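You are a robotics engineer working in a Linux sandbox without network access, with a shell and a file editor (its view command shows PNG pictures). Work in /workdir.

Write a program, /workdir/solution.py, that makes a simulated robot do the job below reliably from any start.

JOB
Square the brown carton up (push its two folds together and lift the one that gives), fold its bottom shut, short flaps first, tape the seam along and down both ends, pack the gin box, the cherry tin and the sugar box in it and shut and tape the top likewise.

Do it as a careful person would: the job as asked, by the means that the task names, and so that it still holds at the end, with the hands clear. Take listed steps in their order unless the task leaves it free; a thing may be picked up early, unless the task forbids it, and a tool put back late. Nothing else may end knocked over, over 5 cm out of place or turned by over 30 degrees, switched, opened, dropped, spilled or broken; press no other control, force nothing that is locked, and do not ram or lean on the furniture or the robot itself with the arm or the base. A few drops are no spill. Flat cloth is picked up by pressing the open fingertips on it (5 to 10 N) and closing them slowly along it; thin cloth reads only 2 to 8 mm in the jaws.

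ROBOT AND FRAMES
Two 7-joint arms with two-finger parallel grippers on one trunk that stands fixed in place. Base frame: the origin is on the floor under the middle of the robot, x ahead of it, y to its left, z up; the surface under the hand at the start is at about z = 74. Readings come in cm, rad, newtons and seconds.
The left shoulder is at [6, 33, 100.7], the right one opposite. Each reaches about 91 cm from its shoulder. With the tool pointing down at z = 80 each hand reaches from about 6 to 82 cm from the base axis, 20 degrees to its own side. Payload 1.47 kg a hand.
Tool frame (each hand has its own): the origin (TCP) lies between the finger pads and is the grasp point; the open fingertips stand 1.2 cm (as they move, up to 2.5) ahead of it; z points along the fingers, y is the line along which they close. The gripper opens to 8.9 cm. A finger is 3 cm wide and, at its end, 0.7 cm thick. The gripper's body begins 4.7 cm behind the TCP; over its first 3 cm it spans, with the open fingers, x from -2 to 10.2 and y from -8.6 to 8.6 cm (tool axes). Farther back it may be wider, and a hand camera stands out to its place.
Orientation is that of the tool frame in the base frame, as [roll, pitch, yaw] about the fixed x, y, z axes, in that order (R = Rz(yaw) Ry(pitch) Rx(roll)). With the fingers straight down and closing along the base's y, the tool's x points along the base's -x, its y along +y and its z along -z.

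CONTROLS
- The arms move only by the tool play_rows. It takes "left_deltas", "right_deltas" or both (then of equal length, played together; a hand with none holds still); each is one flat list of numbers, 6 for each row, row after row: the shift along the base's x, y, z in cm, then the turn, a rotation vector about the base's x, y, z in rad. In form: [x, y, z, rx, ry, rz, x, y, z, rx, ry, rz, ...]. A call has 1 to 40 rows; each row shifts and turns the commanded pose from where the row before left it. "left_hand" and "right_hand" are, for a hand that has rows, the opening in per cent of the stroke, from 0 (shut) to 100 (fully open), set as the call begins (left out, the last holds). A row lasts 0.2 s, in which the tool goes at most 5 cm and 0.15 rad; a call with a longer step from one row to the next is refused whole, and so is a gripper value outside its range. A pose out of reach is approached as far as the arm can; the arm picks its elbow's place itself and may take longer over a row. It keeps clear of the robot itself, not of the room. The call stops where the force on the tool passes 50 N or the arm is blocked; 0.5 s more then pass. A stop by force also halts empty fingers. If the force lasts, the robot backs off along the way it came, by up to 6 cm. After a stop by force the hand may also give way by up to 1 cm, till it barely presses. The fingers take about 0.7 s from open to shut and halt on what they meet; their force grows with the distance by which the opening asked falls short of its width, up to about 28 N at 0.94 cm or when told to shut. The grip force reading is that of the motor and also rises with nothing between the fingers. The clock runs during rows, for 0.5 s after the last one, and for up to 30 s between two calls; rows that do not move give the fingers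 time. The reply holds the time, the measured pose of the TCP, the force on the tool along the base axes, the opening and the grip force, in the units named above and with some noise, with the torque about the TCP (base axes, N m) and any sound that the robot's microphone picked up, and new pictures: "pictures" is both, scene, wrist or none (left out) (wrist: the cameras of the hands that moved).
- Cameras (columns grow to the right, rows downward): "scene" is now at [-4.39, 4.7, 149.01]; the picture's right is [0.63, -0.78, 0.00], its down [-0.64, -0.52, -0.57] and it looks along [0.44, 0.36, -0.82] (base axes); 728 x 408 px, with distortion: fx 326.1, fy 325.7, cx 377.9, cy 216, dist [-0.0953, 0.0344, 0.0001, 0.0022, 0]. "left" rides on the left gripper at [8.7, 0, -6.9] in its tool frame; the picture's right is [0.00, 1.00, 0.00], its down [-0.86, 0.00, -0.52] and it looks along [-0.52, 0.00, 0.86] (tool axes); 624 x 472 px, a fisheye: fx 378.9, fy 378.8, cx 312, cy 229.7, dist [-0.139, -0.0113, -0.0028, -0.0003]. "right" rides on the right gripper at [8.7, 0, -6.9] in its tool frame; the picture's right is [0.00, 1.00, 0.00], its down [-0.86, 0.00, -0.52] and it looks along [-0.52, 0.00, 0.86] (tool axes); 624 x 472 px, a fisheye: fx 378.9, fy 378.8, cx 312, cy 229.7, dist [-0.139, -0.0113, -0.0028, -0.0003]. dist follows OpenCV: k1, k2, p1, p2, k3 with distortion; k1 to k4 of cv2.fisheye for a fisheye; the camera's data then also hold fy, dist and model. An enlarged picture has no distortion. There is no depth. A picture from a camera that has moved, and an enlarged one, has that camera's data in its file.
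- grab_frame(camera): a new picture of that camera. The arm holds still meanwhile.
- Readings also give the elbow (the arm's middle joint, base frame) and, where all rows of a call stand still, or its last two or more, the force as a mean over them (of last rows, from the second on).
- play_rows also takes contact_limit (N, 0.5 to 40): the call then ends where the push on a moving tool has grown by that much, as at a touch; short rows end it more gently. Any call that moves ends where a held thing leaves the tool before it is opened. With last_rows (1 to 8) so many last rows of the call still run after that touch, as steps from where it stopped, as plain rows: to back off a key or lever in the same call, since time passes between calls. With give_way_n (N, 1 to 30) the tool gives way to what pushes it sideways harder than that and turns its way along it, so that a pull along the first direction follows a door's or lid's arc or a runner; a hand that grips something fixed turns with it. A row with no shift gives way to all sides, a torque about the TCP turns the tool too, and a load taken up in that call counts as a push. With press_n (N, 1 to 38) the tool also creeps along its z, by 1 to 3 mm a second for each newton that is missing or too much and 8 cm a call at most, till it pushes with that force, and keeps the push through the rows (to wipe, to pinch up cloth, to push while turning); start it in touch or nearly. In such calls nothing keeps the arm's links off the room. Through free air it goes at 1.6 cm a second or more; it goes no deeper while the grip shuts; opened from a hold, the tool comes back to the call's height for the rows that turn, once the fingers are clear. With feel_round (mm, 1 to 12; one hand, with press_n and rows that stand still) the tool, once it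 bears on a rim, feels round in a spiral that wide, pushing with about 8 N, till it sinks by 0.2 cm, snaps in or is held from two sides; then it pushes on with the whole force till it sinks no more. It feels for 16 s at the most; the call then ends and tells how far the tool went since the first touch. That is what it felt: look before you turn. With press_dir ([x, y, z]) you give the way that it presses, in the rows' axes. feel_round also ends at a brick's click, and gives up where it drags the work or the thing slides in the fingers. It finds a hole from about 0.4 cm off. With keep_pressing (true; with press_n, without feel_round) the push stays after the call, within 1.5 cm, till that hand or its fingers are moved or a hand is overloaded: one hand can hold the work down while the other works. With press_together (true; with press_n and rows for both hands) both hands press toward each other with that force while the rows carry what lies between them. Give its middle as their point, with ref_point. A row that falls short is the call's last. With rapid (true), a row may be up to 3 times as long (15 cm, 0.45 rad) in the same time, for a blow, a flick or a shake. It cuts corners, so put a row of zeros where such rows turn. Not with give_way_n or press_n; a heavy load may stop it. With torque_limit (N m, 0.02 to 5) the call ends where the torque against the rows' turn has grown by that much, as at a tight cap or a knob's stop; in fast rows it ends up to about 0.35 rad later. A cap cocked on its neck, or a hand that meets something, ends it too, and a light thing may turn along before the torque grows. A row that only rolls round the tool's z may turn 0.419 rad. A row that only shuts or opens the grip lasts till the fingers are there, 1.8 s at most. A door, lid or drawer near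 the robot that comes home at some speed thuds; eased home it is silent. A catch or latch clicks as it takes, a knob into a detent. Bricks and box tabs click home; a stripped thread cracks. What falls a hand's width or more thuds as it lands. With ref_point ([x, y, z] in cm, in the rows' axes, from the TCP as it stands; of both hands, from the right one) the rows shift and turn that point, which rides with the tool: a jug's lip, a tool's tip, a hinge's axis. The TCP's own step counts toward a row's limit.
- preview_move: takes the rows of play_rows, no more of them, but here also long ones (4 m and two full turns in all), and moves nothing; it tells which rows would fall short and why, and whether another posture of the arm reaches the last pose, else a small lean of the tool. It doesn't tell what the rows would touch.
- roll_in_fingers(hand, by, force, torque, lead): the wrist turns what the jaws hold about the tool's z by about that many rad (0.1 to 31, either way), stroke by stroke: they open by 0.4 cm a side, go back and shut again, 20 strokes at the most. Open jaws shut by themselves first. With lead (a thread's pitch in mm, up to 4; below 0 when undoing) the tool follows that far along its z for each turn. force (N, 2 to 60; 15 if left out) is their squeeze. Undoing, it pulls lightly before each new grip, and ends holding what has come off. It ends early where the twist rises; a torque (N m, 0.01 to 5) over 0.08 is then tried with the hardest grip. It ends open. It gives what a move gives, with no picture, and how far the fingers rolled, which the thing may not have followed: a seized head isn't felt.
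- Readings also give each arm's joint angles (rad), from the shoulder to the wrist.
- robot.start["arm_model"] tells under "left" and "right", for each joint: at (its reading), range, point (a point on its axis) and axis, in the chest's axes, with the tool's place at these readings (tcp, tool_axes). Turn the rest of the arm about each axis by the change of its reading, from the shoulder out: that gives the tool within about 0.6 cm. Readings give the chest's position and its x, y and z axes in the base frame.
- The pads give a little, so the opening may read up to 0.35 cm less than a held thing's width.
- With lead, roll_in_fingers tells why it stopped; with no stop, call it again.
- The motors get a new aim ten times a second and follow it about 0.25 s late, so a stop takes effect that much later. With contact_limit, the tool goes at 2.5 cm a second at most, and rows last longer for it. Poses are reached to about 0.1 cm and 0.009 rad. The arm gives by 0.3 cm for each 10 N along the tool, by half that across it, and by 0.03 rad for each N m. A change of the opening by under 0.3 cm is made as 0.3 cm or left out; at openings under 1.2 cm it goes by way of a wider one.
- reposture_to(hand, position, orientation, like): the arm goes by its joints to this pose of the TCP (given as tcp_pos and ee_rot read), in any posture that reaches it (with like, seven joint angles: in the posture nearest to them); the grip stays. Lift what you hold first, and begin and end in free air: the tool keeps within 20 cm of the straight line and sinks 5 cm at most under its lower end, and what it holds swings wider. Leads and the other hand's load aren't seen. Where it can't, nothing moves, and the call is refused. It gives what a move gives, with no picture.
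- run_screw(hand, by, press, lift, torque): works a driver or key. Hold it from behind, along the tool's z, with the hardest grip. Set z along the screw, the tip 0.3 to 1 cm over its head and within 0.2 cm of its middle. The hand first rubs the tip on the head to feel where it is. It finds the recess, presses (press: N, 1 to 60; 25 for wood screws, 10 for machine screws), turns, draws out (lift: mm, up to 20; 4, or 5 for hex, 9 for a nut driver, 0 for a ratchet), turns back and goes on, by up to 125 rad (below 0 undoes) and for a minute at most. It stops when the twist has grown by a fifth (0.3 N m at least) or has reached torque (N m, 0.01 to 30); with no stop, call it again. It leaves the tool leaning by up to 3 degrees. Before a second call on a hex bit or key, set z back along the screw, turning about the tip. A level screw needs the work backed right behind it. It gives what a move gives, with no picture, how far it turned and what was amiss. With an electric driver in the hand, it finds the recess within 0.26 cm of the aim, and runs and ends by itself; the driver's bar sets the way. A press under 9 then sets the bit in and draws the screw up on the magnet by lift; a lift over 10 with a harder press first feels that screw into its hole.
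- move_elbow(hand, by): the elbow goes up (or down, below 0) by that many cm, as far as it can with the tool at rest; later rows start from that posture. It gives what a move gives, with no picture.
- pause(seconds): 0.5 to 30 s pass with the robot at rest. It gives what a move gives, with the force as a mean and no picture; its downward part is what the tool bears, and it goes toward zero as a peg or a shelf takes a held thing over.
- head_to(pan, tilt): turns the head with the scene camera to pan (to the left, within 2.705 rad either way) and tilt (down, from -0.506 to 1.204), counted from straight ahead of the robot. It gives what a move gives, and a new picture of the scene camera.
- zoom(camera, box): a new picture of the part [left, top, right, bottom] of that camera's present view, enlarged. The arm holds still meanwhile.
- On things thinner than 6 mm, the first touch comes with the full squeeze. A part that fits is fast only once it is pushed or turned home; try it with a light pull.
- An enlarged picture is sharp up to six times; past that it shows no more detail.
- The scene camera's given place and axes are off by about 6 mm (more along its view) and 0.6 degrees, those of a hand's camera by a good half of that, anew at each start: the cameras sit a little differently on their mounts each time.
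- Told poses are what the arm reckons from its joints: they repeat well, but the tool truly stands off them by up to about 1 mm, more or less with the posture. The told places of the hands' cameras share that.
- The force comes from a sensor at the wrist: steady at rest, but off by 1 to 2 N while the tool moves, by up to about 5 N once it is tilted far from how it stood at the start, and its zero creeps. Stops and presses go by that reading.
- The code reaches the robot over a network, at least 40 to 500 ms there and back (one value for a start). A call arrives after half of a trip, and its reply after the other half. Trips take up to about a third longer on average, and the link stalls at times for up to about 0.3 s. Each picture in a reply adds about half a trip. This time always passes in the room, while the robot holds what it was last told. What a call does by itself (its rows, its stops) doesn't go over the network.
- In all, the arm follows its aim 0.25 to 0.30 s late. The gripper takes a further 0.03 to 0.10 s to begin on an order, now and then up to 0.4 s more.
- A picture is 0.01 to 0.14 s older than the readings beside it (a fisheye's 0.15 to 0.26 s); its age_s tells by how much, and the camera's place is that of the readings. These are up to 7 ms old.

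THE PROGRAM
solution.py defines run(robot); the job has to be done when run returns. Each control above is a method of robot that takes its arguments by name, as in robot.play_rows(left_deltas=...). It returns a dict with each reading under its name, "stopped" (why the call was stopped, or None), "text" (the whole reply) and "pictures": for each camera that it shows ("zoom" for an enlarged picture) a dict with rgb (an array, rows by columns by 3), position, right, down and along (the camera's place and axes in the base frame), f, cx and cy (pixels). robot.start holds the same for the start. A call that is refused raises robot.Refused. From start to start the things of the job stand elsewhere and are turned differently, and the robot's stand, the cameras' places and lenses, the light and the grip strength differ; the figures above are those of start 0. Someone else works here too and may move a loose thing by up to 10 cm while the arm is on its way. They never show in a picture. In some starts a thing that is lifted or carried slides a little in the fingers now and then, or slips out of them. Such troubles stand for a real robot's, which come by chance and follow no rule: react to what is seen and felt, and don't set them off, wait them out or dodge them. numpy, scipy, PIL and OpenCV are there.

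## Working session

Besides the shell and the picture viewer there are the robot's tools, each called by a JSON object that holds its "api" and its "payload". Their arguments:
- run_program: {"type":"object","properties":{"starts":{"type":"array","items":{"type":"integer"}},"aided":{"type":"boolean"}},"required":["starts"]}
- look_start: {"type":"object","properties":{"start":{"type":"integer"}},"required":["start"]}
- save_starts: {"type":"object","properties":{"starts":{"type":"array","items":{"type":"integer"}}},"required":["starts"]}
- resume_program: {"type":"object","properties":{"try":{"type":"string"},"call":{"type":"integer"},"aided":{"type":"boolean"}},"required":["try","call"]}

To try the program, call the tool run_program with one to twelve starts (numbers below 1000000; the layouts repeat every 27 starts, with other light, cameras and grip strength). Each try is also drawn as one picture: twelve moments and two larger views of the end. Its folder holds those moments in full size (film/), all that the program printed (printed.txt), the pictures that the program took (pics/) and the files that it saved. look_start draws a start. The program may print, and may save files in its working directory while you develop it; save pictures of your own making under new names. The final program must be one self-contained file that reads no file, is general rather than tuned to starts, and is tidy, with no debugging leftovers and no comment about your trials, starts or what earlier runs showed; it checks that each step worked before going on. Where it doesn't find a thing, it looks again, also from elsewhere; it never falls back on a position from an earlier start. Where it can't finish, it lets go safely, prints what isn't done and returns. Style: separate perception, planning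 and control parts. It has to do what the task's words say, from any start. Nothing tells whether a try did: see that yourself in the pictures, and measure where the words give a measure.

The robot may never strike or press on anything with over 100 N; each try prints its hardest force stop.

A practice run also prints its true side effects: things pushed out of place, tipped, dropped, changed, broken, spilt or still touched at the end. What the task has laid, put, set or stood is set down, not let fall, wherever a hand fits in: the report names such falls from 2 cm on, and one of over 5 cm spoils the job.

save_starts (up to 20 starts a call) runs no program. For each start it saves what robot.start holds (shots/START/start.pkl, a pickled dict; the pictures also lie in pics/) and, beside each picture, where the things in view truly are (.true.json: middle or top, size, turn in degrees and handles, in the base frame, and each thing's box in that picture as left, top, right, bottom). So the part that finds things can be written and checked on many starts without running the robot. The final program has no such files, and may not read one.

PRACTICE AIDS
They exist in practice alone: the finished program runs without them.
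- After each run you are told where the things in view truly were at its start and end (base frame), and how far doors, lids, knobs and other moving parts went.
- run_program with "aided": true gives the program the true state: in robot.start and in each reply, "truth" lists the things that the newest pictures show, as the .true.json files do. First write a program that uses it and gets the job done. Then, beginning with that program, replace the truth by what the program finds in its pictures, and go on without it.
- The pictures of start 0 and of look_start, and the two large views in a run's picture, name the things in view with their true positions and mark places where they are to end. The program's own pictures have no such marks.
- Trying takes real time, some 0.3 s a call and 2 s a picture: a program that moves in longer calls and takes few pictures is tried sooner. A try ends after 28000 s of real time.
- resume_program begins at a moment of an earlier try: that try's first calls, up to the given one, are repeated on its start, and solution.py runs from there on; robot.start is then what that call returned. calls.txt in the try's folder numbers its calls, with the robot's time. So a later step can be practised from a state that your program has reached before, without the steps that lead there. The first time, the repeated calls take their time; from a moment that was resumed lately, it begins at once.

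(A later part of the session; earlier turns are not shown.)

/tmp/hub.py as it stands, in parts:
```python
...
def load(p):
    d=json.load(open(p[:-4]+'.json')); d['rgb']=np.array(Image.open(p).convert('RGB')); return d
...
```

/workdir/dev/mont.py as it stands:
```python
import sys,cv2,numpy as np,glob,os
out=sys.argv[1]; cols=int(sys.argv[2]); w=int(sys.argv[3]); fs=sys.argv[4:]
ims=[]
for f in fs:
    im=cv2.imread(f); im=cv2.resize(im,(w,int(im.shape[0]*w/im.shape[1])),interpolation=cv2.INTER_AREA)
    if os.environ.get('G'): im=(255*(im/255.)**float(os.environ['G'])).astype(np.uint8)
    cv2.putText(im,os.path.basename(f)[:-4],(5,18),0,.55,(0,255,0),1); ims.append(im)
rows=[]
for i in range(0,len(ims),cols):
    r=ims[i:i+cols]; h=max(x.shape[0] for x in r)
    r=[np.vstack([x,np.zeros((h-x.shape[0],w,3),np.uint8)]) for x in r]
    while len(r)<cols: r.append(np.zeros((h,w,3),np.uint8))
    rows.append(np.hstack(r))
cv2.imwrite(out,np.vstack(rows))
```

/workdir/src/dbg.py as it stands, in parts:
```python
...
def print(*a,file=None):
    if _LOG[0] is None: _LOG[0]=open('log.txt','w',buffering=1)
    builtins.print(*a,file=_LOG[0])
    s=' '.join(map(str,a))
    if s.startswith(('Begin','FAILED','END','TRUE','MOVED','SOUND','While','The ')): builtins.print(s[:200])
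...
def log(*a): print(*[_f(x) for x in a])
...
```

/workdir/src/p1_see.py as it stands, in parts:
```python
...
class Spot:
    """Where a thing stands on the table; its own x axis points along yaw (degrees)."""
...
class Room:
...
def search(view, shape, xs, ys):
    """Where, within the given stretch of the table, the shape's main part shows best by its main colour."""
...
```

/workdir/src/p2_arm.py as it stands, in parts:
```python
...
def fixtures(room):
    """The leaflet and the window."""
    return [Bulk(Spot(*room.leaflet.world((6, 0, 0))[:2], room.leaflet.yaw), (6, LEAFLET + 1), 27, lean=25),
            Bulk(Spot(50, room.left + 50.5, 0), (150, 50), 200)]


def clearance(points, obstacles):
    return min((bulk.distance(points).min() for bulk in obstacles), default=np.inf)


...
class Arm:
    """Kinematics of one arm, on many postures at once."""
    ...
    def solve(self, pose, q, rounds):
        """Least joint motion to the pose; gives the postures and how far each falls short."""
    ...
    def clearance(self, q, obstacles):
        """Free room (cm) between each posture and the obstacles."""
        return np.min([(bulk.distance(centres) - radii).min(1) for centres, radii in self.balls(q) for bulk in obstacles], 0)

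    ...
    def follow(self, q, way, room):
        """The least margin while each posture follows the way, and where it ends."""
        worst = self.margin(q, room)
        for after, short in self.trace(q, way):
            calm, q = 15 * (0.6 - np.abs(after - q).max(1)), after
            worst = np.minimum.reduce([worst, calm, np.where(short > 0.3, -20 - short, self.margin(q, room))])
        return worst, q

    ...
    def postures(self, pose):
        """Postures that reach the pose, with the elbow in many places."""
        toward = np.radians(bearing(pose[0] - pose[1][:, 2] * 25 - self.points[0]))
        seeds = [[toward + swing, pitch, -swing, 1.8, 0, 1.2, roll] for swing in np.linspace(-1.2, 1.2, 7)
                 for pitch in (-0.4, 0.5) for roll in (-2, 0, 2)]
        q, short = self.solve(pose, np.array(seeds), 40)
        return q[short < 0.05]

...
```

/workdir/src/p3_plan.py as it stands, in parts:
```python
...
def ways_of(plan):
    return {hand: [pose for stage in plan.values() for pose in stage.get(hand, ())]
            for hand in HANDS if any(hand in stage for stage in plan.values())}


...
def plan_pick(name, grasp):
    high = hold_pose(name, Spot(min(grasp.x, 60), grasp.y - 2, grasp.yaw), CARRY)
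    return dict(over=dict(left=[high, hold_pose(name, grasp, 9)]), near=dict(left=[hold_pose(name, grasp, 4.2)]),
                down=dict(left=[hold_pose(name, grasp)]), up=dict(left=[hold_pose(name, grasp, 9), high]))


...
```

```bash
cd /workdir; sed -n 52,108p runs/057_start0/log.txt | awk 'NR<32 || NR%5==0' | cut -c1-175; python3 dev/mont.py /tmp/a.png 3 530 runs/057_start0/pics/637_scene.png runs/057_start0/pics/630_zoom.png runs/057_start0/pics/633_right.png $(ls runs/057_start4/pics/*_scene.png | tail -1) $(ls runs/057_start4/pics/*_zoom.png | tail -1) $(ls runs/057_start4/pics/*_right.png | tail -2 | head -1)
```

```text
choose [8.08]
carton (50.7 5.6 -6.6) -> (50.6 5.6 -6.7) q0.90 h0.00 k1.00 err 0.26 -0.32 z87.1 yaw 0.6
bent t 189.0 | l [51.15, 9.6, 95.22] F[-1.0, 1.7, 9.5] w0.0 | r [50.33, 1.71, 95.27] F[0.7, 0.4, 6.8] w0.0
  #  bB=90 bW=92 fB=89 lB=90 lW=88 rB=90 rW=88 | ([49.0, -2.3, 87.1], -7.0, 90)
== 6 tape call 111 t 192.9
carton (50.6 5.6 -6.7) -> (50.6 5.4 -6.7) q0.90 h0.00 k0.99 err 0.26 -0.31 z87.1 yaw 3.1
sight tape gun (43.8 -12.9 -10.8) (43.5 -12.2 -10.8) 0.88 0.05
weights [-0.3  0.8 -4.7] [-0.8  1.4 -4.3] [ 0.8   0.09 -0.69  1.57  0.83  1.28  1.59]
  slip h [ 0.7   0.02 -0.27] about v -2.1 about w 0.3
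choose [6.31]
carton (50.6 5.4 -6.7) -> (50.4 5.5 -6.9) q0.98 h0.21 k1.00 err 0.11 -0.24 z87.1 yaw 2.9
held t 242.5 | l [40.34, 6.48, 95.04] F[0.5, 0.7, 11.1] w4.05 | r [59.23, -10.15, 118.52] F[-0.5, 1.3, -4.6] w2.19
  #  bB=90 bW=92 fB=90 lB=90 lW=88 rB=90 | ([49.0, -2.4, 87.1], -7.0, 90)
seat [-0.78  0.02 -0.4 ] [ 0.74  0.   -0.58]
  roll [62.85  3.94 86.98] 7 F [ 2.9 -0.9 -0.2] err [0. 0. 0.]
  roll [62.85  3.94 86.98] 7 F [ 3.5 -0.6  0. ] err [-0.2   0.02  0.  ]
  roll [62.85  3.94 86.98] 7 F [ 3.6 -0.6 -0.5] err [-0.31  0.04  0.  ]
  roll [62.85  3.94 89.38] 7 F [ 3.6 -0.6 -0.8] err [-0.41  0.05  0.  ]
  roll [62.85  3.94 91.68] 7 F [ 3.9 -1.  -0.8] err [-0.51  0.06  0.  ] heard: rip
  roll [62.61  3.97 92.23] 10 F [ 4.36 -0.35  1.33] err [-0.56  0.07  0.  ] heard: rip
  roll [62.26  4.01 92.38] 12 F [ 2.53 -0.82  6.35] err [-0.56  0.07  0.  ]
  roll [59.99  4.28 92.38] 12 F [ 1.23 -0.52  8.35] err [-0.56  0.07 -0.02]
  roll [57.01  4.63 92.38] 12 F [ 1.23 -0.42  9.15] err [-0.56  0.07 -0.01] heard: rip
aside t 268.9 | l [50.02, 12.32, 94.78] F[-2.7, 1.1, 9.0] w0.0 | r [55.77, 5.3, 113.52] F[0.4, 1.1, 4.7] w2.19
  #  bB=90 bW=92 fB=90 lB=90 lW=88 rB=90 rW=88 | ([49.0, -2.4, 87.1], -7.0, 90)
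  slip h [ 0.61 -0.05 -0.3 ] about v -2.2 about w 0.3
  roll [53.54  5.04 92.38] 20 F [ 0.83 -0.29  8.34] err [-0.56  0.07  0.02] heard: rip
  roll [48.57  5.63 92.38] 32 F [1.18 0.08 6.95] err [-0.56  0.07  0.11] heard: rip
  roll [43.61  6.22 92.38] 44 F [-0.34  0.33  6.46] err [-0.56  0.07  0.19] heard: rip, rip
  roll [39.26  6.73 92.38] 50 F [0.3 0.1 3.6] err [-0.56  0.07  0.32] heard: rip, rip
  roll [38.12  6.87 91.58] 50 F [-1.2 -0.1  8.8] err [-0.56  0.07  0.18]
  roll [38.27  6.85 91.28] 50 F [-1.3  0.4 11.1] err [ 0.13 -0.01  0.18]
  roll [38.27  6.85 89.98] 50 F [-1.6  0.8 14.9] err [ 1.26 -0.15  0.18]
  roll [38.27  6.85 89.98] 50 F [-1.3  0.6 14. ] err [ 1.8  -0.27  0.18]
  roll [38.27  6.85 88.48] 50 F [-1.9  0.7 15.3] err [ 1.8  -0.4   0.18]
  roll [38.27  6.85 88.48] 50 F [-1.1  1.3 14.3] err [ 1.8  -0.52  0.18]
```

View /tmp/a.png

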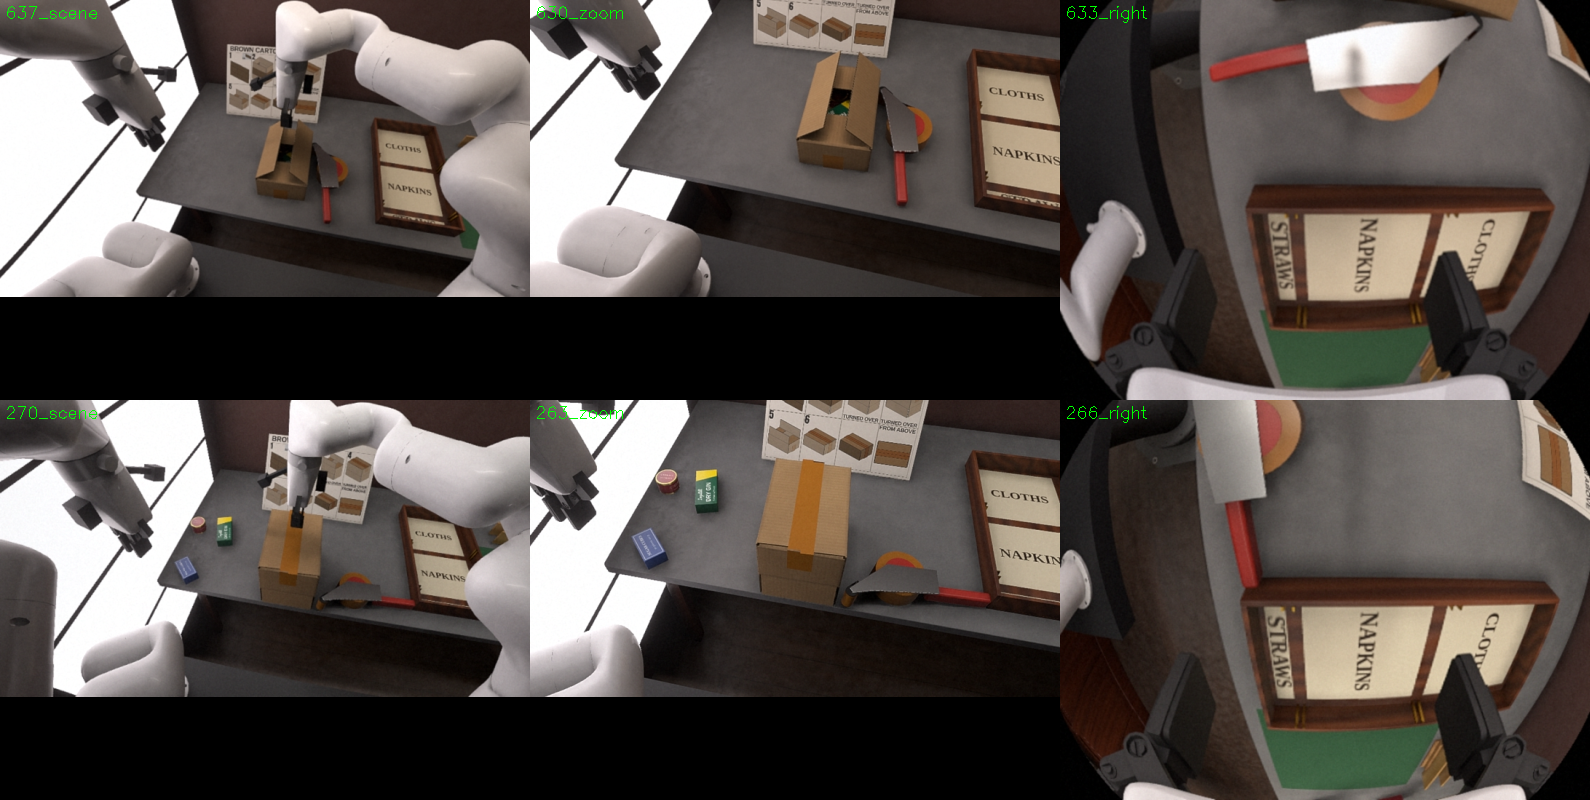

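```bash
cd /workdir; for s in 3 9; do awk '/== 6 tape/{f=1} f{print} /tape contrast/{if(f)exit}' runs/057_start$s/log.txt | grep -v '^choose\|^weights\|^sight\|^held\|^aside' | sed 's/  */ /g; s/heard: //' | cut -c1-130 | uniq | awk '{a[NR]=$0} END{for(i=1;i<=NR;i++) if(i<=4||i>8) print a[i]}'; echo; done; grep -n '^==\|Beginning' runs/057_start{3,9}/log.txt | grep -A2 '== 6' | cut -c1-80; ls runs/057_start3/pics | grep zoom.png | sed -n 14,26p | tr '\n' ' ';  ls runs/057_start9/pics | grep zoom.png | sed -n 14,26p | tr '\n' ' '
```

```text
== 6 tape call 108 t 184.1
carton (50.9 5.8 0.1) -> (51.1 5.8 0.5) q0.89 h0.00 k1.00 err 0.37 0.01 z87.1 yaw 1.9
 slip h [ 0.12 0.06 -0.21] about v -2.7 about w -0.1
carton (51.1 5.8 0.5) -> (51.1 5.5 -1.2) q0.96 h0.24 k1.00 err 0.35 -0.25 z87.1 yaw 0.2
 roll [63.45 5.92 86.98] 7 F [4. 0.5 0. ] err [-0.26 -0. 0. ]
 roll [63.45 5.92 89.38] 7 F [4.1 0.1 0.2] err [-0.3 -0. 0. ] rip
 roll [63.45 5.92 91.68] 7 F [ 3.8 0.1 -0.6] err [-0.33 -0. 0. ] rip
 roll [63.2 5.91 92.23] 10 F [2.96 0.37 3.91] err [-0.41 -0. 0. ] rip
 roll [62.85 5.91 92.38] 12 F [ 1.23 -0.15 4.11] err [-0.41 -0. 0. ]
 roll [60.57 5.89 92.38] 12 F [0.23 0.55 5.21] err [-0.41 -0. -0.08] rip
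 roll [57.57 5.87 92.38] 12 F [1.03 0.05 6.61] err [-0.41 -0. -0.15] rip
 # bB=90 bW=92 fB=90 lB=90 lW=88 rB=90 rW=88 | ([50.5, -2.5, 87.1], 1.0, 90)
 slip h [ 0.08 -0.03 -0.29] about v -2.1 about w 0.4
 roll [54.07 5.84 92.38] 20 F [1.13 0.56 6.23] err [-0.41 -0. -0.19] rip
 roll [49.07 5.79 92.38] 32 F [ 0.98 -0.15 7.06] err [-0.41 -0. -0.18] rip
 roll [44.07 5.75 92.38] 44 F [ 0.76 -0.86 5.29] err [-0.41 -0. -0.09] rip, rip
 roll [39.69 5.71 92.38] 50 F [ 0.5 -0.4 4.9] err [-0.41 -0. -0.06] rip
 roll [38.54 5.71 91.58] 50 F [-2. -0.4 0. ] err [-0.41 -0. -0.07]
 roll [38.69 5.71 91.28] 50 F [-3.1 -0.2 0. ] err [-0.41 -0. -0.07]
 roll [38.69 5.71 91.28] 50 F [-3.8 0.3 0.1] err [-0.32 -0. -0.07]
 roll [38.69 5.71 89.98] 50 F [-3.6 -0.2 0.6] err [-0.28 -0. -0.07]
 roll [38.69 5.71 88.48] 50 F [-3.7 -0. 0.6] err [-0.23 -0. -0.07]
 roll [38.69 5.71 86.98] 50 F [-5. 0.5 -0.3] err [-0.18 -0. -0.07]
 slip h [ 0.12 0.12 -0.26] about v -1.9 about w -1.1
 roll [38.69 5.71 87.18] 45 F [-3.15 0.14 -1.21] err [-0.23 -0. -0.07] snap
carton (51.1 5.8 0.5) -> (51.1 5.8 1.7) q0.96 h0.00 k0.99 err 0.21 -0.01 z87.1 yaw -0.4
tape contrast [0.34 0.34 0.35 0.35 0.36 0.36 0.36 0.36 0.37 0.36 0.36 0.39]

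== 6 tape call 104 t 236.6
carton (53.3 4.2 -2.4) -> (53.1 4.2 -2.8) q0.97 h0.00 k1.00 
 slip h [ 0.46 0.09 -0.29] about v -2.1 about w -0.4
carton (53.1 4.2 -2.8) -> (53.3 4.3 -2.2) q0.97 h0.23 k1.00 err -0.13 0.01 z87.1 yaw 3.1
 roll [65.45 3.63 91.68] 7 F [ 4.1 -0.5 0. ] err [ 0.08 -0. 0. ] rip
 roll [65.2 3.64 92.23] 10 F [ 4.12 -0.21 2.28] err [ 0.05 -0. 0. ]
 roll [64.85 3.66 92.38] 12 F [ 0.53 -0.01 7.56] err [ 0.05 -0. 0. ]
 roll [62.57 3.77 92.38] 12 F [ 0.43 -0.11 8.56] err [ 0.05 -0. 0.01]
 roll [59.58 3.92 92.38] 12 F [ 0.53 -0.01 8.76] err [ 0.05 -0. 0.03]
 # bB=90 bW=92 fB=90 lB=90 lW=88 rB=90 rW=88 | ([52.7, -4.0, 87.1], -3.0, 90)
 slip h [ 0.48 -0.06 -0.24] about v -2.6 about w 0.9
 roll [56.08 4.09 92.38] 20 F [-0.13 0.97 7.8 ] err [ 0.05 -0. 0.05]
 roll [51.09 4.34 92.38] 32 F [0.53 0.14 6.91] err [ 0.05 -0. 0.12] snap
 roll [46.09 4.59 92.38] 44 F [-0.42 -0.19 6.13] err [ 0.05 -0. 0.2 ]
 roll [41.72 4.8 92.38] 50 F [-0.4 -0.3 7. ] err [ 0.05 -0. 0.29]
 roll [41.72 4.8 92.38] 50 F [0.7 0.1 4.5] err [ 0.05 -0. 0.49]
 roll [40.57 4.86 91.58] 50 F [-4.2 0.1 7.9] err [ 0.05 -0. 0.44]
 roll [40.72 4.85 91.28] 50 F [-1.8 -0.2 -0.3] err [ 0.05 -0. 0.44]
 roll [40.72 4.85 91.28] 50 F [-3.6 -0.1 0.4] err [ 0.24 -0.01 0.44]
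 roll [40.72 4.85 91.28] 50 F [-3.6 -0. 0.3] err [ 0.3 -0.01 0.44]
 roll [40.72 4.85 91.28] 50 F [-3.6 0.2 -0.3] err [ 0.35 -0.02 0.44]
 roll [40.72 4.85 89.98] 50 F [-4.3 0.1 0.5] err [ 0.4 -0.02 0.44] rip
 roll [40.72 4.85 88.48] 50 F [-4. -0.1 0.7] err [ 0.4 -0.02 0.44]
 roll [40.72 4.85 86.98] 50 F [-3.5 -0.1 0.6] err [ 0.43 -0.02 0.44]
 roll [40.72 4.85 86.98] 50 F [-4.2 -0.1 0.3] err [ 0.49 -0.02 0.44] rip
 slip h [ 0.56 0.02 -0.5 ] about v -0.6 about w -0.5
carton (53.1 4.2 -2.8) -> (54.1 3.9 -2.4) q0.87 h0.00 k0.96 err 0.13 0.00 z87.1 yaw 0.5
tape contrast [-0.14 0.01 -0.01 -0.02 0.17 0.22 0.06 0.25 -0. 0. -0.01 0.01]

runs/057_start3/log.txt:52:== 6 tape call 108 t 184.1
runs/057_start3/log.txt:89:Beginning a step anew: the strip is not all there.
runs/057_start3/log.txt:140:== 7 return_gun call 272 t 412.1
--
runs/057_start9/log.txt:52:== 6 tape call 104 t 236.6
runs/057_start9/log.txt:90:Beginning a step anew: the strip is not all there.
runs/057_start9/log.txt:141:== 7 return_gun call 269 t 537.7
112_zoom.png 120_zoom.png 123_zoom.png 134_zoom.png 158_zoom.png 210_zoom.png 211_zoom.png 232_zoom.png 255_zoom.png 304_zoom.png 305_zoom.png 321_zoom.png 324_zoom.png 112_zoom.png 120_zoom.png 124_zoom.png 135_zoom.png 159_zoom.png 211_zoom.png 213_zoom.png 231_zoom.png 255_zoom.png 308_zoom.png 309_zoom.png 326_zoom.png 330_zoom.png 
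```

```bash
cd /workdir; for s in 3 9; do ls runs/057_start$s/pics | grep 'right.png' | sed -n 4,9p | tr '\n' ' '; done; python3 dev/mont.py /tmp/a.png 3 520 runs/057_start3/pics/211_zoom.png $(ls runs/057_start3/pics/*_right.png | sed -n '7p') runs/057_start3/pics/305_zoom.png runs/057_start9/pics/213_zoom.png $(ls runs/057_start9/pics/*_right.png | sed -n '6p') runs/057_start9/pics/309_zoom.png
```

```text
(no output)
```

View /tmp/a.png

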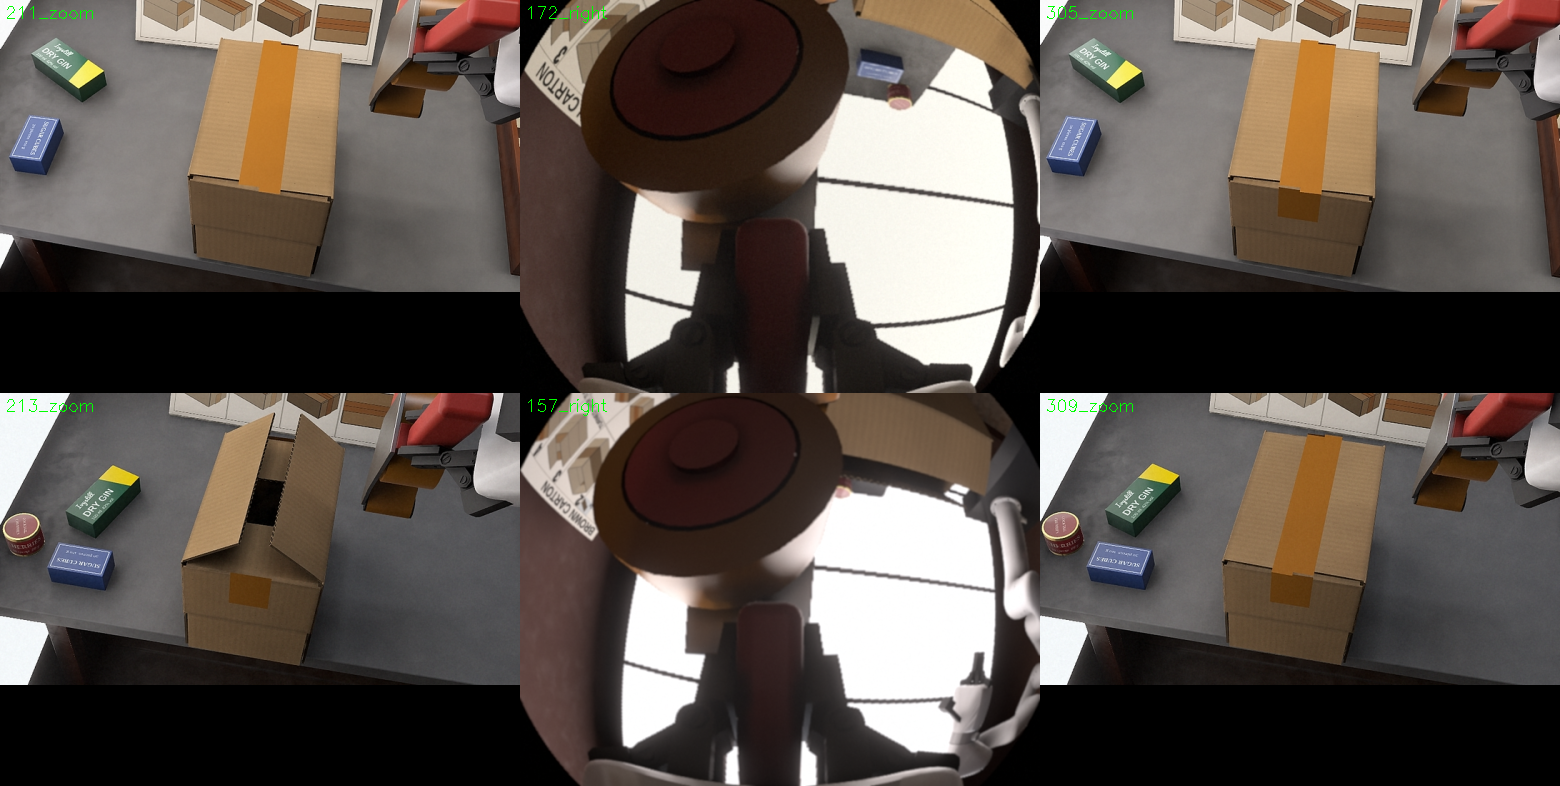

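```bash
cd /workdir; cat > dev/rolls.py <<'E'
import sys,re,glob,numpy as np
for p in sys.argv[2:]:
    T=[];cur=None
    for l in open(p+'/log.txt'):
        if l.startswith('weights'): cur=dict(r=[],c=[],h=None); T.append(cur)
        if l.startswith('  slip h') and cur and cur['h'] is None: cur['h']=float(re.search(r'\[\s*(\S+)',l)[1])
        m=re.match(r'  roll \[(.*?)\] (\d+) F \[(.*?)\] err \[(.*?)\](.*)',l)
        if m: cur['r'].append((np.array(m[1].split(),float),int(m[2]),np.array(m[3].split(),float),np.array(m[4].split(),float),m[5]))
        if l.startswith('tape contrast'): cur['c'].append(np.mean(np.array(l.split('[')[1].strip()[:-1].split(),float)>.08))
    for t in T:
        if not t['r']: continue
        R=t['r']; f=lambda r:'%.1f/%.1f%s'%(r[2][0],r[2][2],'r'*('rip' in r[4])+'S'*('snap' in r[4]))
        if sys.argv[1]=='far': sel=[r for r in R if r[1]<=12]; i=[k for k,r in enumerate(sel) if r[1]==10][0]; sel=sel[i-2:i+4]
        else:
            i=[k for k,r in enumerate(R) if r[1]==50]; z=R[i[0]][0][2]; j=[k for k in i if R[k][0][2]<z-.1][0]; sel=R[j-1:j+6]
        print(p[5:].replace('start',''),'ok' if t['c'] and min(t['c'])>.7 else 'XX','dx%.1f'%(t['h'] or 0),'e%.1f/%.1f'%(sel[1][3][0],sel[1][3][2]),*map(f,sel))
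E
python3 dev/rolls.py far runs/057_* | sed 's/^057_//'; echo;  python3 dev/rolls.py near runs/057_* | sed 's/^057_//'
```

```text
0 XX dx0.7 e-0.5/0.0 3.6/-0.8 3.9/-0.8r 4.4/1.3r 2.5/6.3 1.2/8.3 1.2/9.2r
0 ok dx0.1 e-0.4/0.0 3.7/-0.1r 4.1/-0.6r 2.7/2.2r -0.0/6.5 0.7/7.6r 0.6/7.2r
10 ok dx0.1 e-0.2/0.0 4.2/-0.4r 3.9/0.0r 2.5/4.8r 0.2/5.7 0.8/6.6r 0.5/8.4r
10 ok dx0.1 e-0.1/0.0 4.5/-0.9r 3.9/-0.2r 2.7/2.5r -0.5/5.7 0.6/6.4r 0.5/6.7r
11 ok dx0.2 e-0.3/0.0 4.1/0.1r 3.9/0.5 2.7/3.6r 0.8/5.5 0.9/8.2 0.8/7.8r
11 ok dx0.1 e-0.1/0.0 3.7/-0.5rS 4.3/-0.2r 2.3/2.8r 0.4/5.3 0.9/7.4r 0.7/7.6r
12 ok dx0.1 e-0.5/0.0 4.5/0.6 4.0/0.2r 2.6/3.8r 0.3/4.8 0.9/7.8r 1.1/7.7r
12 ok dx0.1 e-0.2/0.0 3.4/0.5r 4.5/0.8r 1.8/2.5r -0.1/1.8 0.0/3.0 0.3/4.3
13 ok dx0.1 e-0.1/0.0 3.9/-0.6r 4.1/-1.2r 2.8/3.3 0.8/4.8 1.0/7.0r 1.2/8.7r
13 ok dx0.1 e-0.0/0.0 3.8/0.4r 4.3/0.6r 2.3/3.6r 0.5/4.6 -0.0/6.2r 0.5/7.8r
14 ok dx0.0 e-0.1/0.0 3.8/-0.2r 3.7/0.0r 2.1/3.7r 0.9/5.1 1.1/7.6r 0.9/7.6r
14 ok dx0.1 e0.3/0.0 4.9/0.0r 4.1/-0.1r 2.5/3.5r 0.6/5.2 0.9/7.2r 1.0/7.3r
16 ok dx0.0 e-0.6/0.0 3.9/-0.1r 3.8/0.5r 1.7/5.2r 0.9/5.3 0.9/5.8r 0.9/7.0r
16 ok dx0.1 e-0.0/0.0 4.3/0.1r 4.2/0.3r 2.6/2.8r 0.7/4.5 0.8/6.1r 1.1/6.8r
2 ok dx0.1 e-0.5/0.0 4.0/-0.6 4.0/-0.2r 3.3/3.1r 1.2/6.1 1.2/7.0r 1.0/8.3r
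2 ok dx-0.1 e-0.2/0.0 3.4/1.1r 4.5/0.7 0.9/4.5r 0.4/0.3 0.3/0.8 -0.3/5.3
3 XX dx0.1 e-0.3/0.0 4.1/0.2r 3.8/-0.6r 3.0/3.9r 1.2/4.1 0.2/5.2r 1.0/6.6r
3 ok dx0.0 e-0.3/0.0 3.7/0.2r 4.5/-0.6r 3.0/3.1r 0.5/5.2 1.0/8.3 1.4/7.8r
3 ok dx0.1 e-0.2/0.0 3.8/-0.3r 4.0/-0.3r 2.8/3.2r 0.3/3.6 -0.5/5.3 0.8/7.3r
4 ok dx0.0 e-0.2/0.0 4.5/-0.3r 4.0/-0.4r 3.1/3.1r 0.5/4.8 1.0/7.8r 1.0/7.8r
5 ok dx0.2 e-0.5/0.0 4.2/-0.8r 3.9/-0.5r 2.7/3.3r 0.6/6.0 0.9/7.6r 0.8/7.1r
5 ok dx0.1 e-0.2/0.0 3.8/-0.8 4.0/-0.3 2.5/2.4r 0.4/1.7 -0.3/3.6 1.1/6.8r
9 XX dx0.5 e0.1/0.0 4.4/-0.4r 4.1/0.0r 4.1/2.3 0.5/7.6 0.4/8.6 0.5/8.8
9 ok dx0.0 e-0.0/0.0 4.3/-0.5r 4.1/-0.2r 3.0/2.9r 1.0/6.6 1.4/7.7r 0.9/7.0r
9 ok dx0.1 e0.4/0.0 4.1/0.6r 4.5/0.0r 1.8/3.7r 1.3/6.7 0.7/7.1r 0.9/7.6r

0 XX dx0.7 e-0.6/0.2 0.3/3.6r -1.2/8.8 -1.2/11.0 -1.1/11.1 -1.4/10.7 -1.3/11.1 -1.3/11.2
0 ok dx0.1 e-0.4/0.2 -0.5/5.7r -2.6/0.6 -3.2/-0.2 -3.3/-0.1 -4.1/0.0r -4.6/0.7r -3.9/0.2
10 ok dx0.1 e-0.3/0.1 0.5/6.6r -0.9/0.7 -2.8/1.2r -3.8/0.7 -2.9/0.7 -3.8/0.6r -4.0/0.9
10 ok dx0.1 e-0.2/-0.2 -0.0/4.8r -3.0/0.9 -4.1/-0.1r -4.5/0.7r -3.7/0.4 -4.1/0.3rS
11 ok dx0.2 e-0.4/-0.0 -0.4/4.2r -3.0/0.6r -4.3/0.6 -4.1/1.1 -3.3/0.1r -4.8/0.6 -3.3/0.3r
11 ok dx0.1 e-0.1/-0.1 -0.5/5.1r -2.5/1.4 -3.4/0.1r -4.0/0.4 -4.2/0.1r -4.2/0.2 -3.6/-0.1r
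12 ok dx0.1 e-0.6/0.0 0.4/6.5r -1.1/0.3 -2.4/-0.8 -3.2/-0.6 -3.7/-0.4r -3.4/-0.3 -3.7/-0.0r
12 ok dx0.1 e-0.2/-0.2 1.3/5.0r -1.9/0.4 -3.4/-0.1r -3.6/-0.2 -3.4/-0.2 -4.5/0.3 -3.5/-0.3r
13 ok dx0.1 e-0.2/0.1 0.4/5.1r -2.2/0.8 -3.3/0.1r -3.4/0.4 -3.3/0.3 -3.8/-0.4 -3.9/0.4r
13 ok dx0.1 e-0.0/-0.2 0.6/4.2r -3.5/1.6r -3.6/0.5 -4.1/0.6 -3.9/0.9 -3.5/0.6r -3.9/0.7
14 ok dx0.0 e-0.2/0.2 0.5/5.7 -1.8/1.7 -2.9/0.5 -2.8/0.5 -3.4/0.5r -3.3/0.5r -3.7/0.8
14 ok dx0.1 e0.3/0.0 0.2/5.1r -2.0/0.6 -3.3/0.1 -4.2/0.5r -3.5/0.3 -3.5/0.3 -4.7/0.6r
16 ok dx0.0 e-0.7/-0.2 0.4/5.0r -1.7/0.4 -3.9/0.9r -3.3/0.5 -3.7/0.7 -3.6/0.6r -4.3/0.6
16 ok dx0.1 e-0.0/-0.1 0.3/5.9r -3.9/8.4 -7.9/13.2 -5.3/11.5 -0.6/1.2r -3.1/-0.0 -4.2/0.5
2 ok dx0.1 e-0.5/-0.2 0.4/4.8r -1.2/0.2 -2.8/0.5r -3.7/0.2 -3.9/0.3r -3.8/0.2 -3.8/-0.0r
2 ok dx-0.1 e-0.2/-0.2 1.1/5.6r -2.4/1.2 -3.8/-0.5r -4.3/-0.0r -3.4/-0.4 -3.6/-0.3 -4.4/0.1r
3 XX dx0.1 e-0.4/-0.1 0.5/4.9r -2.0/0.0 -3.1/0.0 -3.8/0.1 -3.6/0.6 -3.7/0.6 -5.0/-0.3
3 ok dx0.0 e-0.3/0.1 -0.0/4.8r -2.0/0.2 -3.3/0.3 -4.1/0.6 -3.4/-0.5r -4.4/0.2r -3.6/0.3
3 ok dx0.1 e-0.3/-0.0 1.0/5.8r -4.0/4.9 -3.4/-0.0r -4.1/0.3 -4.8/0.5r -3.9/0.5 -4.1/-0.1r
4 ok dx0.0 e-0.2/0.1 0.3/4.6r -2.7/0.4r -3.3/-0.0 -4.2/0.5 -4.2/0.4r -3.9/0.4 -3.2/0.1r
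5 ok dx0.2 e-0.6/-0.1 0.3/4.0r -2.0/0.6 -3.7/0.6 -2.9/0.5r -4.2/0.6r -3.2/0.3 -4.1/0.7
5 ok dx0.1 e-0.2/-0.1 -0.2/4.7r -2.9/5.8 -7.9/12.2 -5.6/10.4 -2.6/-0.1r -3.5/0.3 -3.8/0.3
9 XX dx0.5 e0.1/0.4 0.7/4.5 -4.2/7.9 -1.8/-0.3 -3.6/0.4 -3.6/0.3 -3.6/-0.3 -4.3/0.5r
9 ok dx0.0 e-0.0/0.1 -0.4/6.8r -1.9/0.9 -3.4/0.6r -3.5/0.5 -3.7/-0.1 -4.8/0.5r -3.0/0.7
9 ok dx0.1 e0.5/0.2 -0.0/5.6r -2.6/4.2 -3.2/-0.5r -3.8/0.4 -4.5/0.4r -4.0/0.4 -4.1/0.3r
```

```bash
cd /workdir; awk '/== 6 tape/{f=1} f{print} /aside/{if(f)exit}' runs/057_start9/log.txt | sed 's/  */ /g; s/heard: //' | cut -c1-150 | tail -n +8 | head -12;  awk '/== 18 tape/{f=1} f{print} /aside/{if(f)exit}' runs/057_start11/log.txt | sed 's/  */ /g; s/heard: //' | cut -c1-150 | grep 'roll\|seat' | head -8; ls runs/057_start9/film; cat runs/057_start9/calls.txt | sed -n '145,162p' | cut -c1-100; grep -c . runs/057_start9/calls.txt
```

```text
held t 301.5 | l [42.72, 4.63, 95.02] F[-1.3, 1.3, 9.9] w4.03 | r [62.76, -10.7, 118.41] F[-0.4, 0.3, -4.0] w2.2
 # bB=90 bW=92 fB=90 lB=90 lW=88 rB=90 | ([52.7, -4.0, 87.1], -3.0, 90)
seat [-0.35 0.13 -0.15] [ 0.26 -0.12 -0.27]
 roll [65.45 3.63 86.98] 7 F [ 4.7 -0.4 0.1] err [0. 0. 0.]
 roll [65.45 3.63 89.38] 7 F [ 4.4 -0.6 -0.4] err [ 0.06 -0. 0. ] rip
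 roll [65.45 3.63 91.68] 7 F [ 4.1 -0.5 0. ] err [ 0.08 -0. 0. ] rip
 roll [65.2 3.64 92.23] 10 F [ 4.12 -0.21 2.28] err [ 0.05 -0. 0. ]
 roll [64.85 3.66 92.38] 12 F [ 0.53 -0.01 7.56] err [ 0.05 -0. 0. ]
 roll [62.57 3.77 92.38] 12 F [ 0.43 -0.11 8.56] err [ 0.05 -0. 0.01]
 roll [59.58 3.92 92.38] 12 F [ 0.53 -0.01 8.76] err [ 0.05 -0. 0.03]
aside t 334.5 | l [52.11, 11.12, 94.71] F[-1.3, 2.4, 9.1] w0.0 | r [58.72, 4.5, 113.39] F[0.8, 0.9, 4.7] w2.2
seat [-0.72 -0.19 0.42] [ 0.29 -0.14 -0.17]
 roll [62.29 5.93 79.16] 7 F [4. 0.4 0.1] err [0. 0. 0.] rip, snap, rip, snap, rip
 roll [62.29 5.93 81.56] 7 F [ 3.7 0.5 -0.5] err [-0.04 -0. 0. ] snap, rip
 roll [62.29 5.93 83.86] 7 F [ 4.3 0.2 -0.2] err [-0.13 -0. 0. ] rip
 roll [62.04 5.92 84.41] 10 F [ 2.29 -0.22 2.8 ] err [-0.13 -0. 0. ] rip
 roll [61.69 5.91 84.56] 12 F [0.39 0.47 5.3 ] err [-0.13 -0. 0. ]
 roll [59.41 5.85 84.56] 12 F [0.89 0.27 7.4 ] err [-0.13 -0. -0.05] rip
 roll [56.41 5.76 84.56] 12 F [ 0.69 -0.13 7.6 ] err [-0.13 -0. -0.06] rip
00_0s.png
01_53s.png
02_98s.png
03_183s.png
04_335s.png
05_441s.png
06_556s.png
07_688s.png
08_889s.png
09_1130s.png
10_1199s.png
11_1300s.png
145 315.2 s play_rows
146 317.2 s play_rows
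147 318.6 s play_rows
148 320.3 s play_rows
149 322.1 s play_rows
150 324.0 s play_rows
151 327.0 s play_rows
152 328.3 s play_rows
153 329.5 s play_rows
154 330.7 s play_rows
155 332.0 s play_rows
156 333.2 s play_rows
157 334.5 s play_rows
158 335.0 s grab_frame
159 335.6 s grab_frame
160 338.6 s play_rows
161 342.6 s play_rows
162 345.8 s play_rows
603
```

```bash
cd /workdir; sed -n '176,185p;199,208p;246,262p' runs/057_start9/log.txt | cut -c1-150; grep -h 'in hand' runs/057_start{2,5,10,11,12}/log.txt | awk '{print $(NF-2)}' | tr '\n' ' '; cat > /tmp/t5.py <<'E'
import sys,pickle; sys.argv=['x']
exec(open('/workdir/dev/mock.py').read())
st=pickle.load(open(f'/workdir/shots/5/start.pkl','rb'))
ck=pickle.load(open('/workdir/runs/057_start5/ck11.pkl','rb'))
room=Room(ck['room'][0],ck['room'][1],Spot(*ck['room'][2])); a=Arm(st,'left'); print(room.left)
way=ways_of(plan_pick('sugar box',Spot(54.2,36.2,-61.9)))['left']
for q in ([ 0.17,0.04,-0.18,1.87,0.01,1.22,-1.08],[-.1,0.04,.09,1.87,0.01,1.22,-1.08]):
  q=a.solve(way[0],np.array([q]),9)[0]
  for u,v in zip(way,way[1:4]):
    w,q=a.follow(q,[u,v],room); print(q[0].round(2),a.clearance(q,fixtures(room)).round(1)+.5)
Q=a.postures(way[0]); m=a.follow(Q,way,room)[0]
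for q,mm in sorted(zip(Q.round(2).tolist(),m.round(1)),key=lambda t:-t[1])[:14:2]: print(q,mm)
E
OMP_NUM_THREADS=1 python3 /tmp/t5.py; sed -n '266,270p' runs/057_start5/calls.txt
```

```text
swing left 4.85 [-0.17 -0.94  0.09  2.18  0.07  1.91 -0.36] 2
swing left 3.4 [-2.02 -0.52  1.81  1.71  0.13  1.36 -1.45] 2
sight cherry tin (55.7 41.3 6.1) (55.7 41.1 3.3) 0.96 0.0
picked t 701.5 | l [55.87, 38.58, 100.76] F[-0.6, 1.4, -1.9] w5.54 | r [22.99, -33.04, 116.02] F[-0.1, 0.1, 0.1] w4.97
  in hand [-0.05 -0.07 -0.04] yaw -85.39 tilt 0
choose [7.95]
carton (51.9 4.3 1.1) -> (53.0 4.7 2.6) q0.94 h0.25 k0.98 err 1.06 0.22 z79.2 yaw 0.9
  in hand [-0.02 -0.02 -0.07] yaw -84.88 tilt 0
STOP stopped in row 7 (left hand): the force on the tool changed by as much as was asked; the commanded pose now lies on the row's line, as far along 
at t 716.4 | l [59.25, 6.35, 81.38] F[0.1, 1.5, -1.9] w5.54 | r [22.99, -33.04, 116.02] F[-0.2, 0.1, 0.0] w4.97
carton (51.9 4.3 1.1) -> (51.9 4.3 1.2) q0.86 h0.00 k1.00 
grasp cherry tin (55.7 41.1 -70.0)
sight cherry tin (55.7 41.1 -69.7) (55.5 41.3 -69.2) 0.96 0.0
picked t 765.6 | l [55.67, 38.75, 100.98] F[-0.1, 1.1, -2.0] w5.51 | r [22.99, -33.04, 116.02] F[0.0, 0.0, 0.0] w4.97
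  in hand [-0.02  0.02 -0.16] yaw -80.58 tilt 0
choose [7.95]
carton (51.9 4.3 1.2) -> (52.9 4.6 2.4) q0.95 h0.26 k0.98 err 0.99 0.20 z79.2 yaw 0.8
  in hand [-0.06  0.02 -0.17] yaw -80.22 tilt 0
STOP stopped in row 7 (left hand): the force on the tool changed by as much as was asked; the commanded pose now lies on the row's line, as far along 
at t 779.8 | l [59.13, 6.34, 81.5] F[0.0, 1.5, -2.4] w5.51 | r [23.0, -33.04, 116.02] F[0.1, -0.1, 0.3] w4.97
grasp cherry tin (55.3 41.1 -70.0)
sight cherry tin (55.3 41.1 -69.7) (55.2 41.2 -70.0) 0.95 0.0
picked t 891.4 | l [55.32, 38.57, 100.79] F[-0.2, 0.5, -1.8] w5.51 | r [22.98, -33.03, 116.02] F[-0.2, -0.2, -0.1] w4.97
  in hand [-0.04 -0.03  0.03] yaw -80.7 tilt 0
choose [7.95]
carton (51.9 4.3 1.2) -> (53.1 4.7 2.5) q0.94 h0.24 k0.98 err 1.16 0.21 z79.2 yaw 0.9
  in hand [-0.1  -0.1  -0.03] yaw -81.22 tilt 0
STOP stopped in row 8 (left hand): the force on the tool changed by as much as was asked; the commanded pose now lies on the row's line, as far along 
at t 906.3 | l [59.17, 6.58, 78.07] F[1.4, 1.2, -0.8] w5.51 | r [22.98, -33.03, 116.02] F[0.0, 0.0, 0.2] w4.97
down t 906.3 | l [59.17, 6.58, 78.07] F[1.4, 1.2, -0.8] w5.51 | r [22.98, -33.03, 116.02] F[0.0, 0.0, 0.2] w4.97
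seen 0.94
   gin box [2.02 0.63 2.4 ] -48.21 0
   sugar box [ 0.16 26.17  1.7 ] 87.79 0
   cherry tin [7.77 2.51 2.7 ] -44.21 0
== 12 pack sugar box call 419 t 911.9
carton (51.9 4.3 1.2) -> (51.9 4.3 1.2) q0.84 h0.00 k1.00 
grasp sugar box (51.5 30.6 -90.2)
-0.17 -0.21 -48.98 -48.53 -0.28 0.62 -0.59 -0.39 -43.44 -42.7 0.71 0.39 0.43 -0.1 88.42 88.39 0.58 0.08 0.5 -0.33 -34.98 -36.02 -0.09 0.08 0.39 0.36 45.47 45.61 0.09 0.6 46.25
[ 0.14  0.2  -0.19  2.12  0.05  0.83 -1.16] [1.3]
[ 0.14  0.29 -0.18  2.15  0.08  0.7  -1.18] [1.7]
[ 0.13  0.39 -0.16  2.17  0.11  0.6  -1.2 ] [1.9]
[-0.11  0.2   0.08  2.12 -0.02  0.83 -1.1 ] [0.]
[-0.11  0.29  0.07  2.15 -0.03  0.7  -1.1 ] [-0.3]
[-0.11  0.38  0.07  2.17 -0.04  0.59 -1.09] [-0.5]
[0.98, 0.08, -1.01, 1.88, 0.07, 1.22, -1.13] 3.0
[1.0, 0.08, -1.03, 1.88, 0.07, 1.22, -1.13] 2.8
[0.72, 0.06, -0.74, 1.88, 0.04, 1.22, -1.11] 2.3
[0.63, 0.05, -0.65, 1.88, 0.03, 1.22, -1.1] 2.1
[0.53, 0.05, -0.54, 1.88, 0.03, 1.22, -1.1] 1.9
[0.25, 0.04, -0.25, 1.88, 0.01, 1.22, -1.09] 1.5
[1.14, 0.11, -1.19, 1.88, 0.11, 1.23, -1.16] 1.4
266 538.7 s play_rows
267 541.0 s play_rows
268 545.1 s reposture_to
269 547.2 s play_rows
270 547.7 s grab_frame
```

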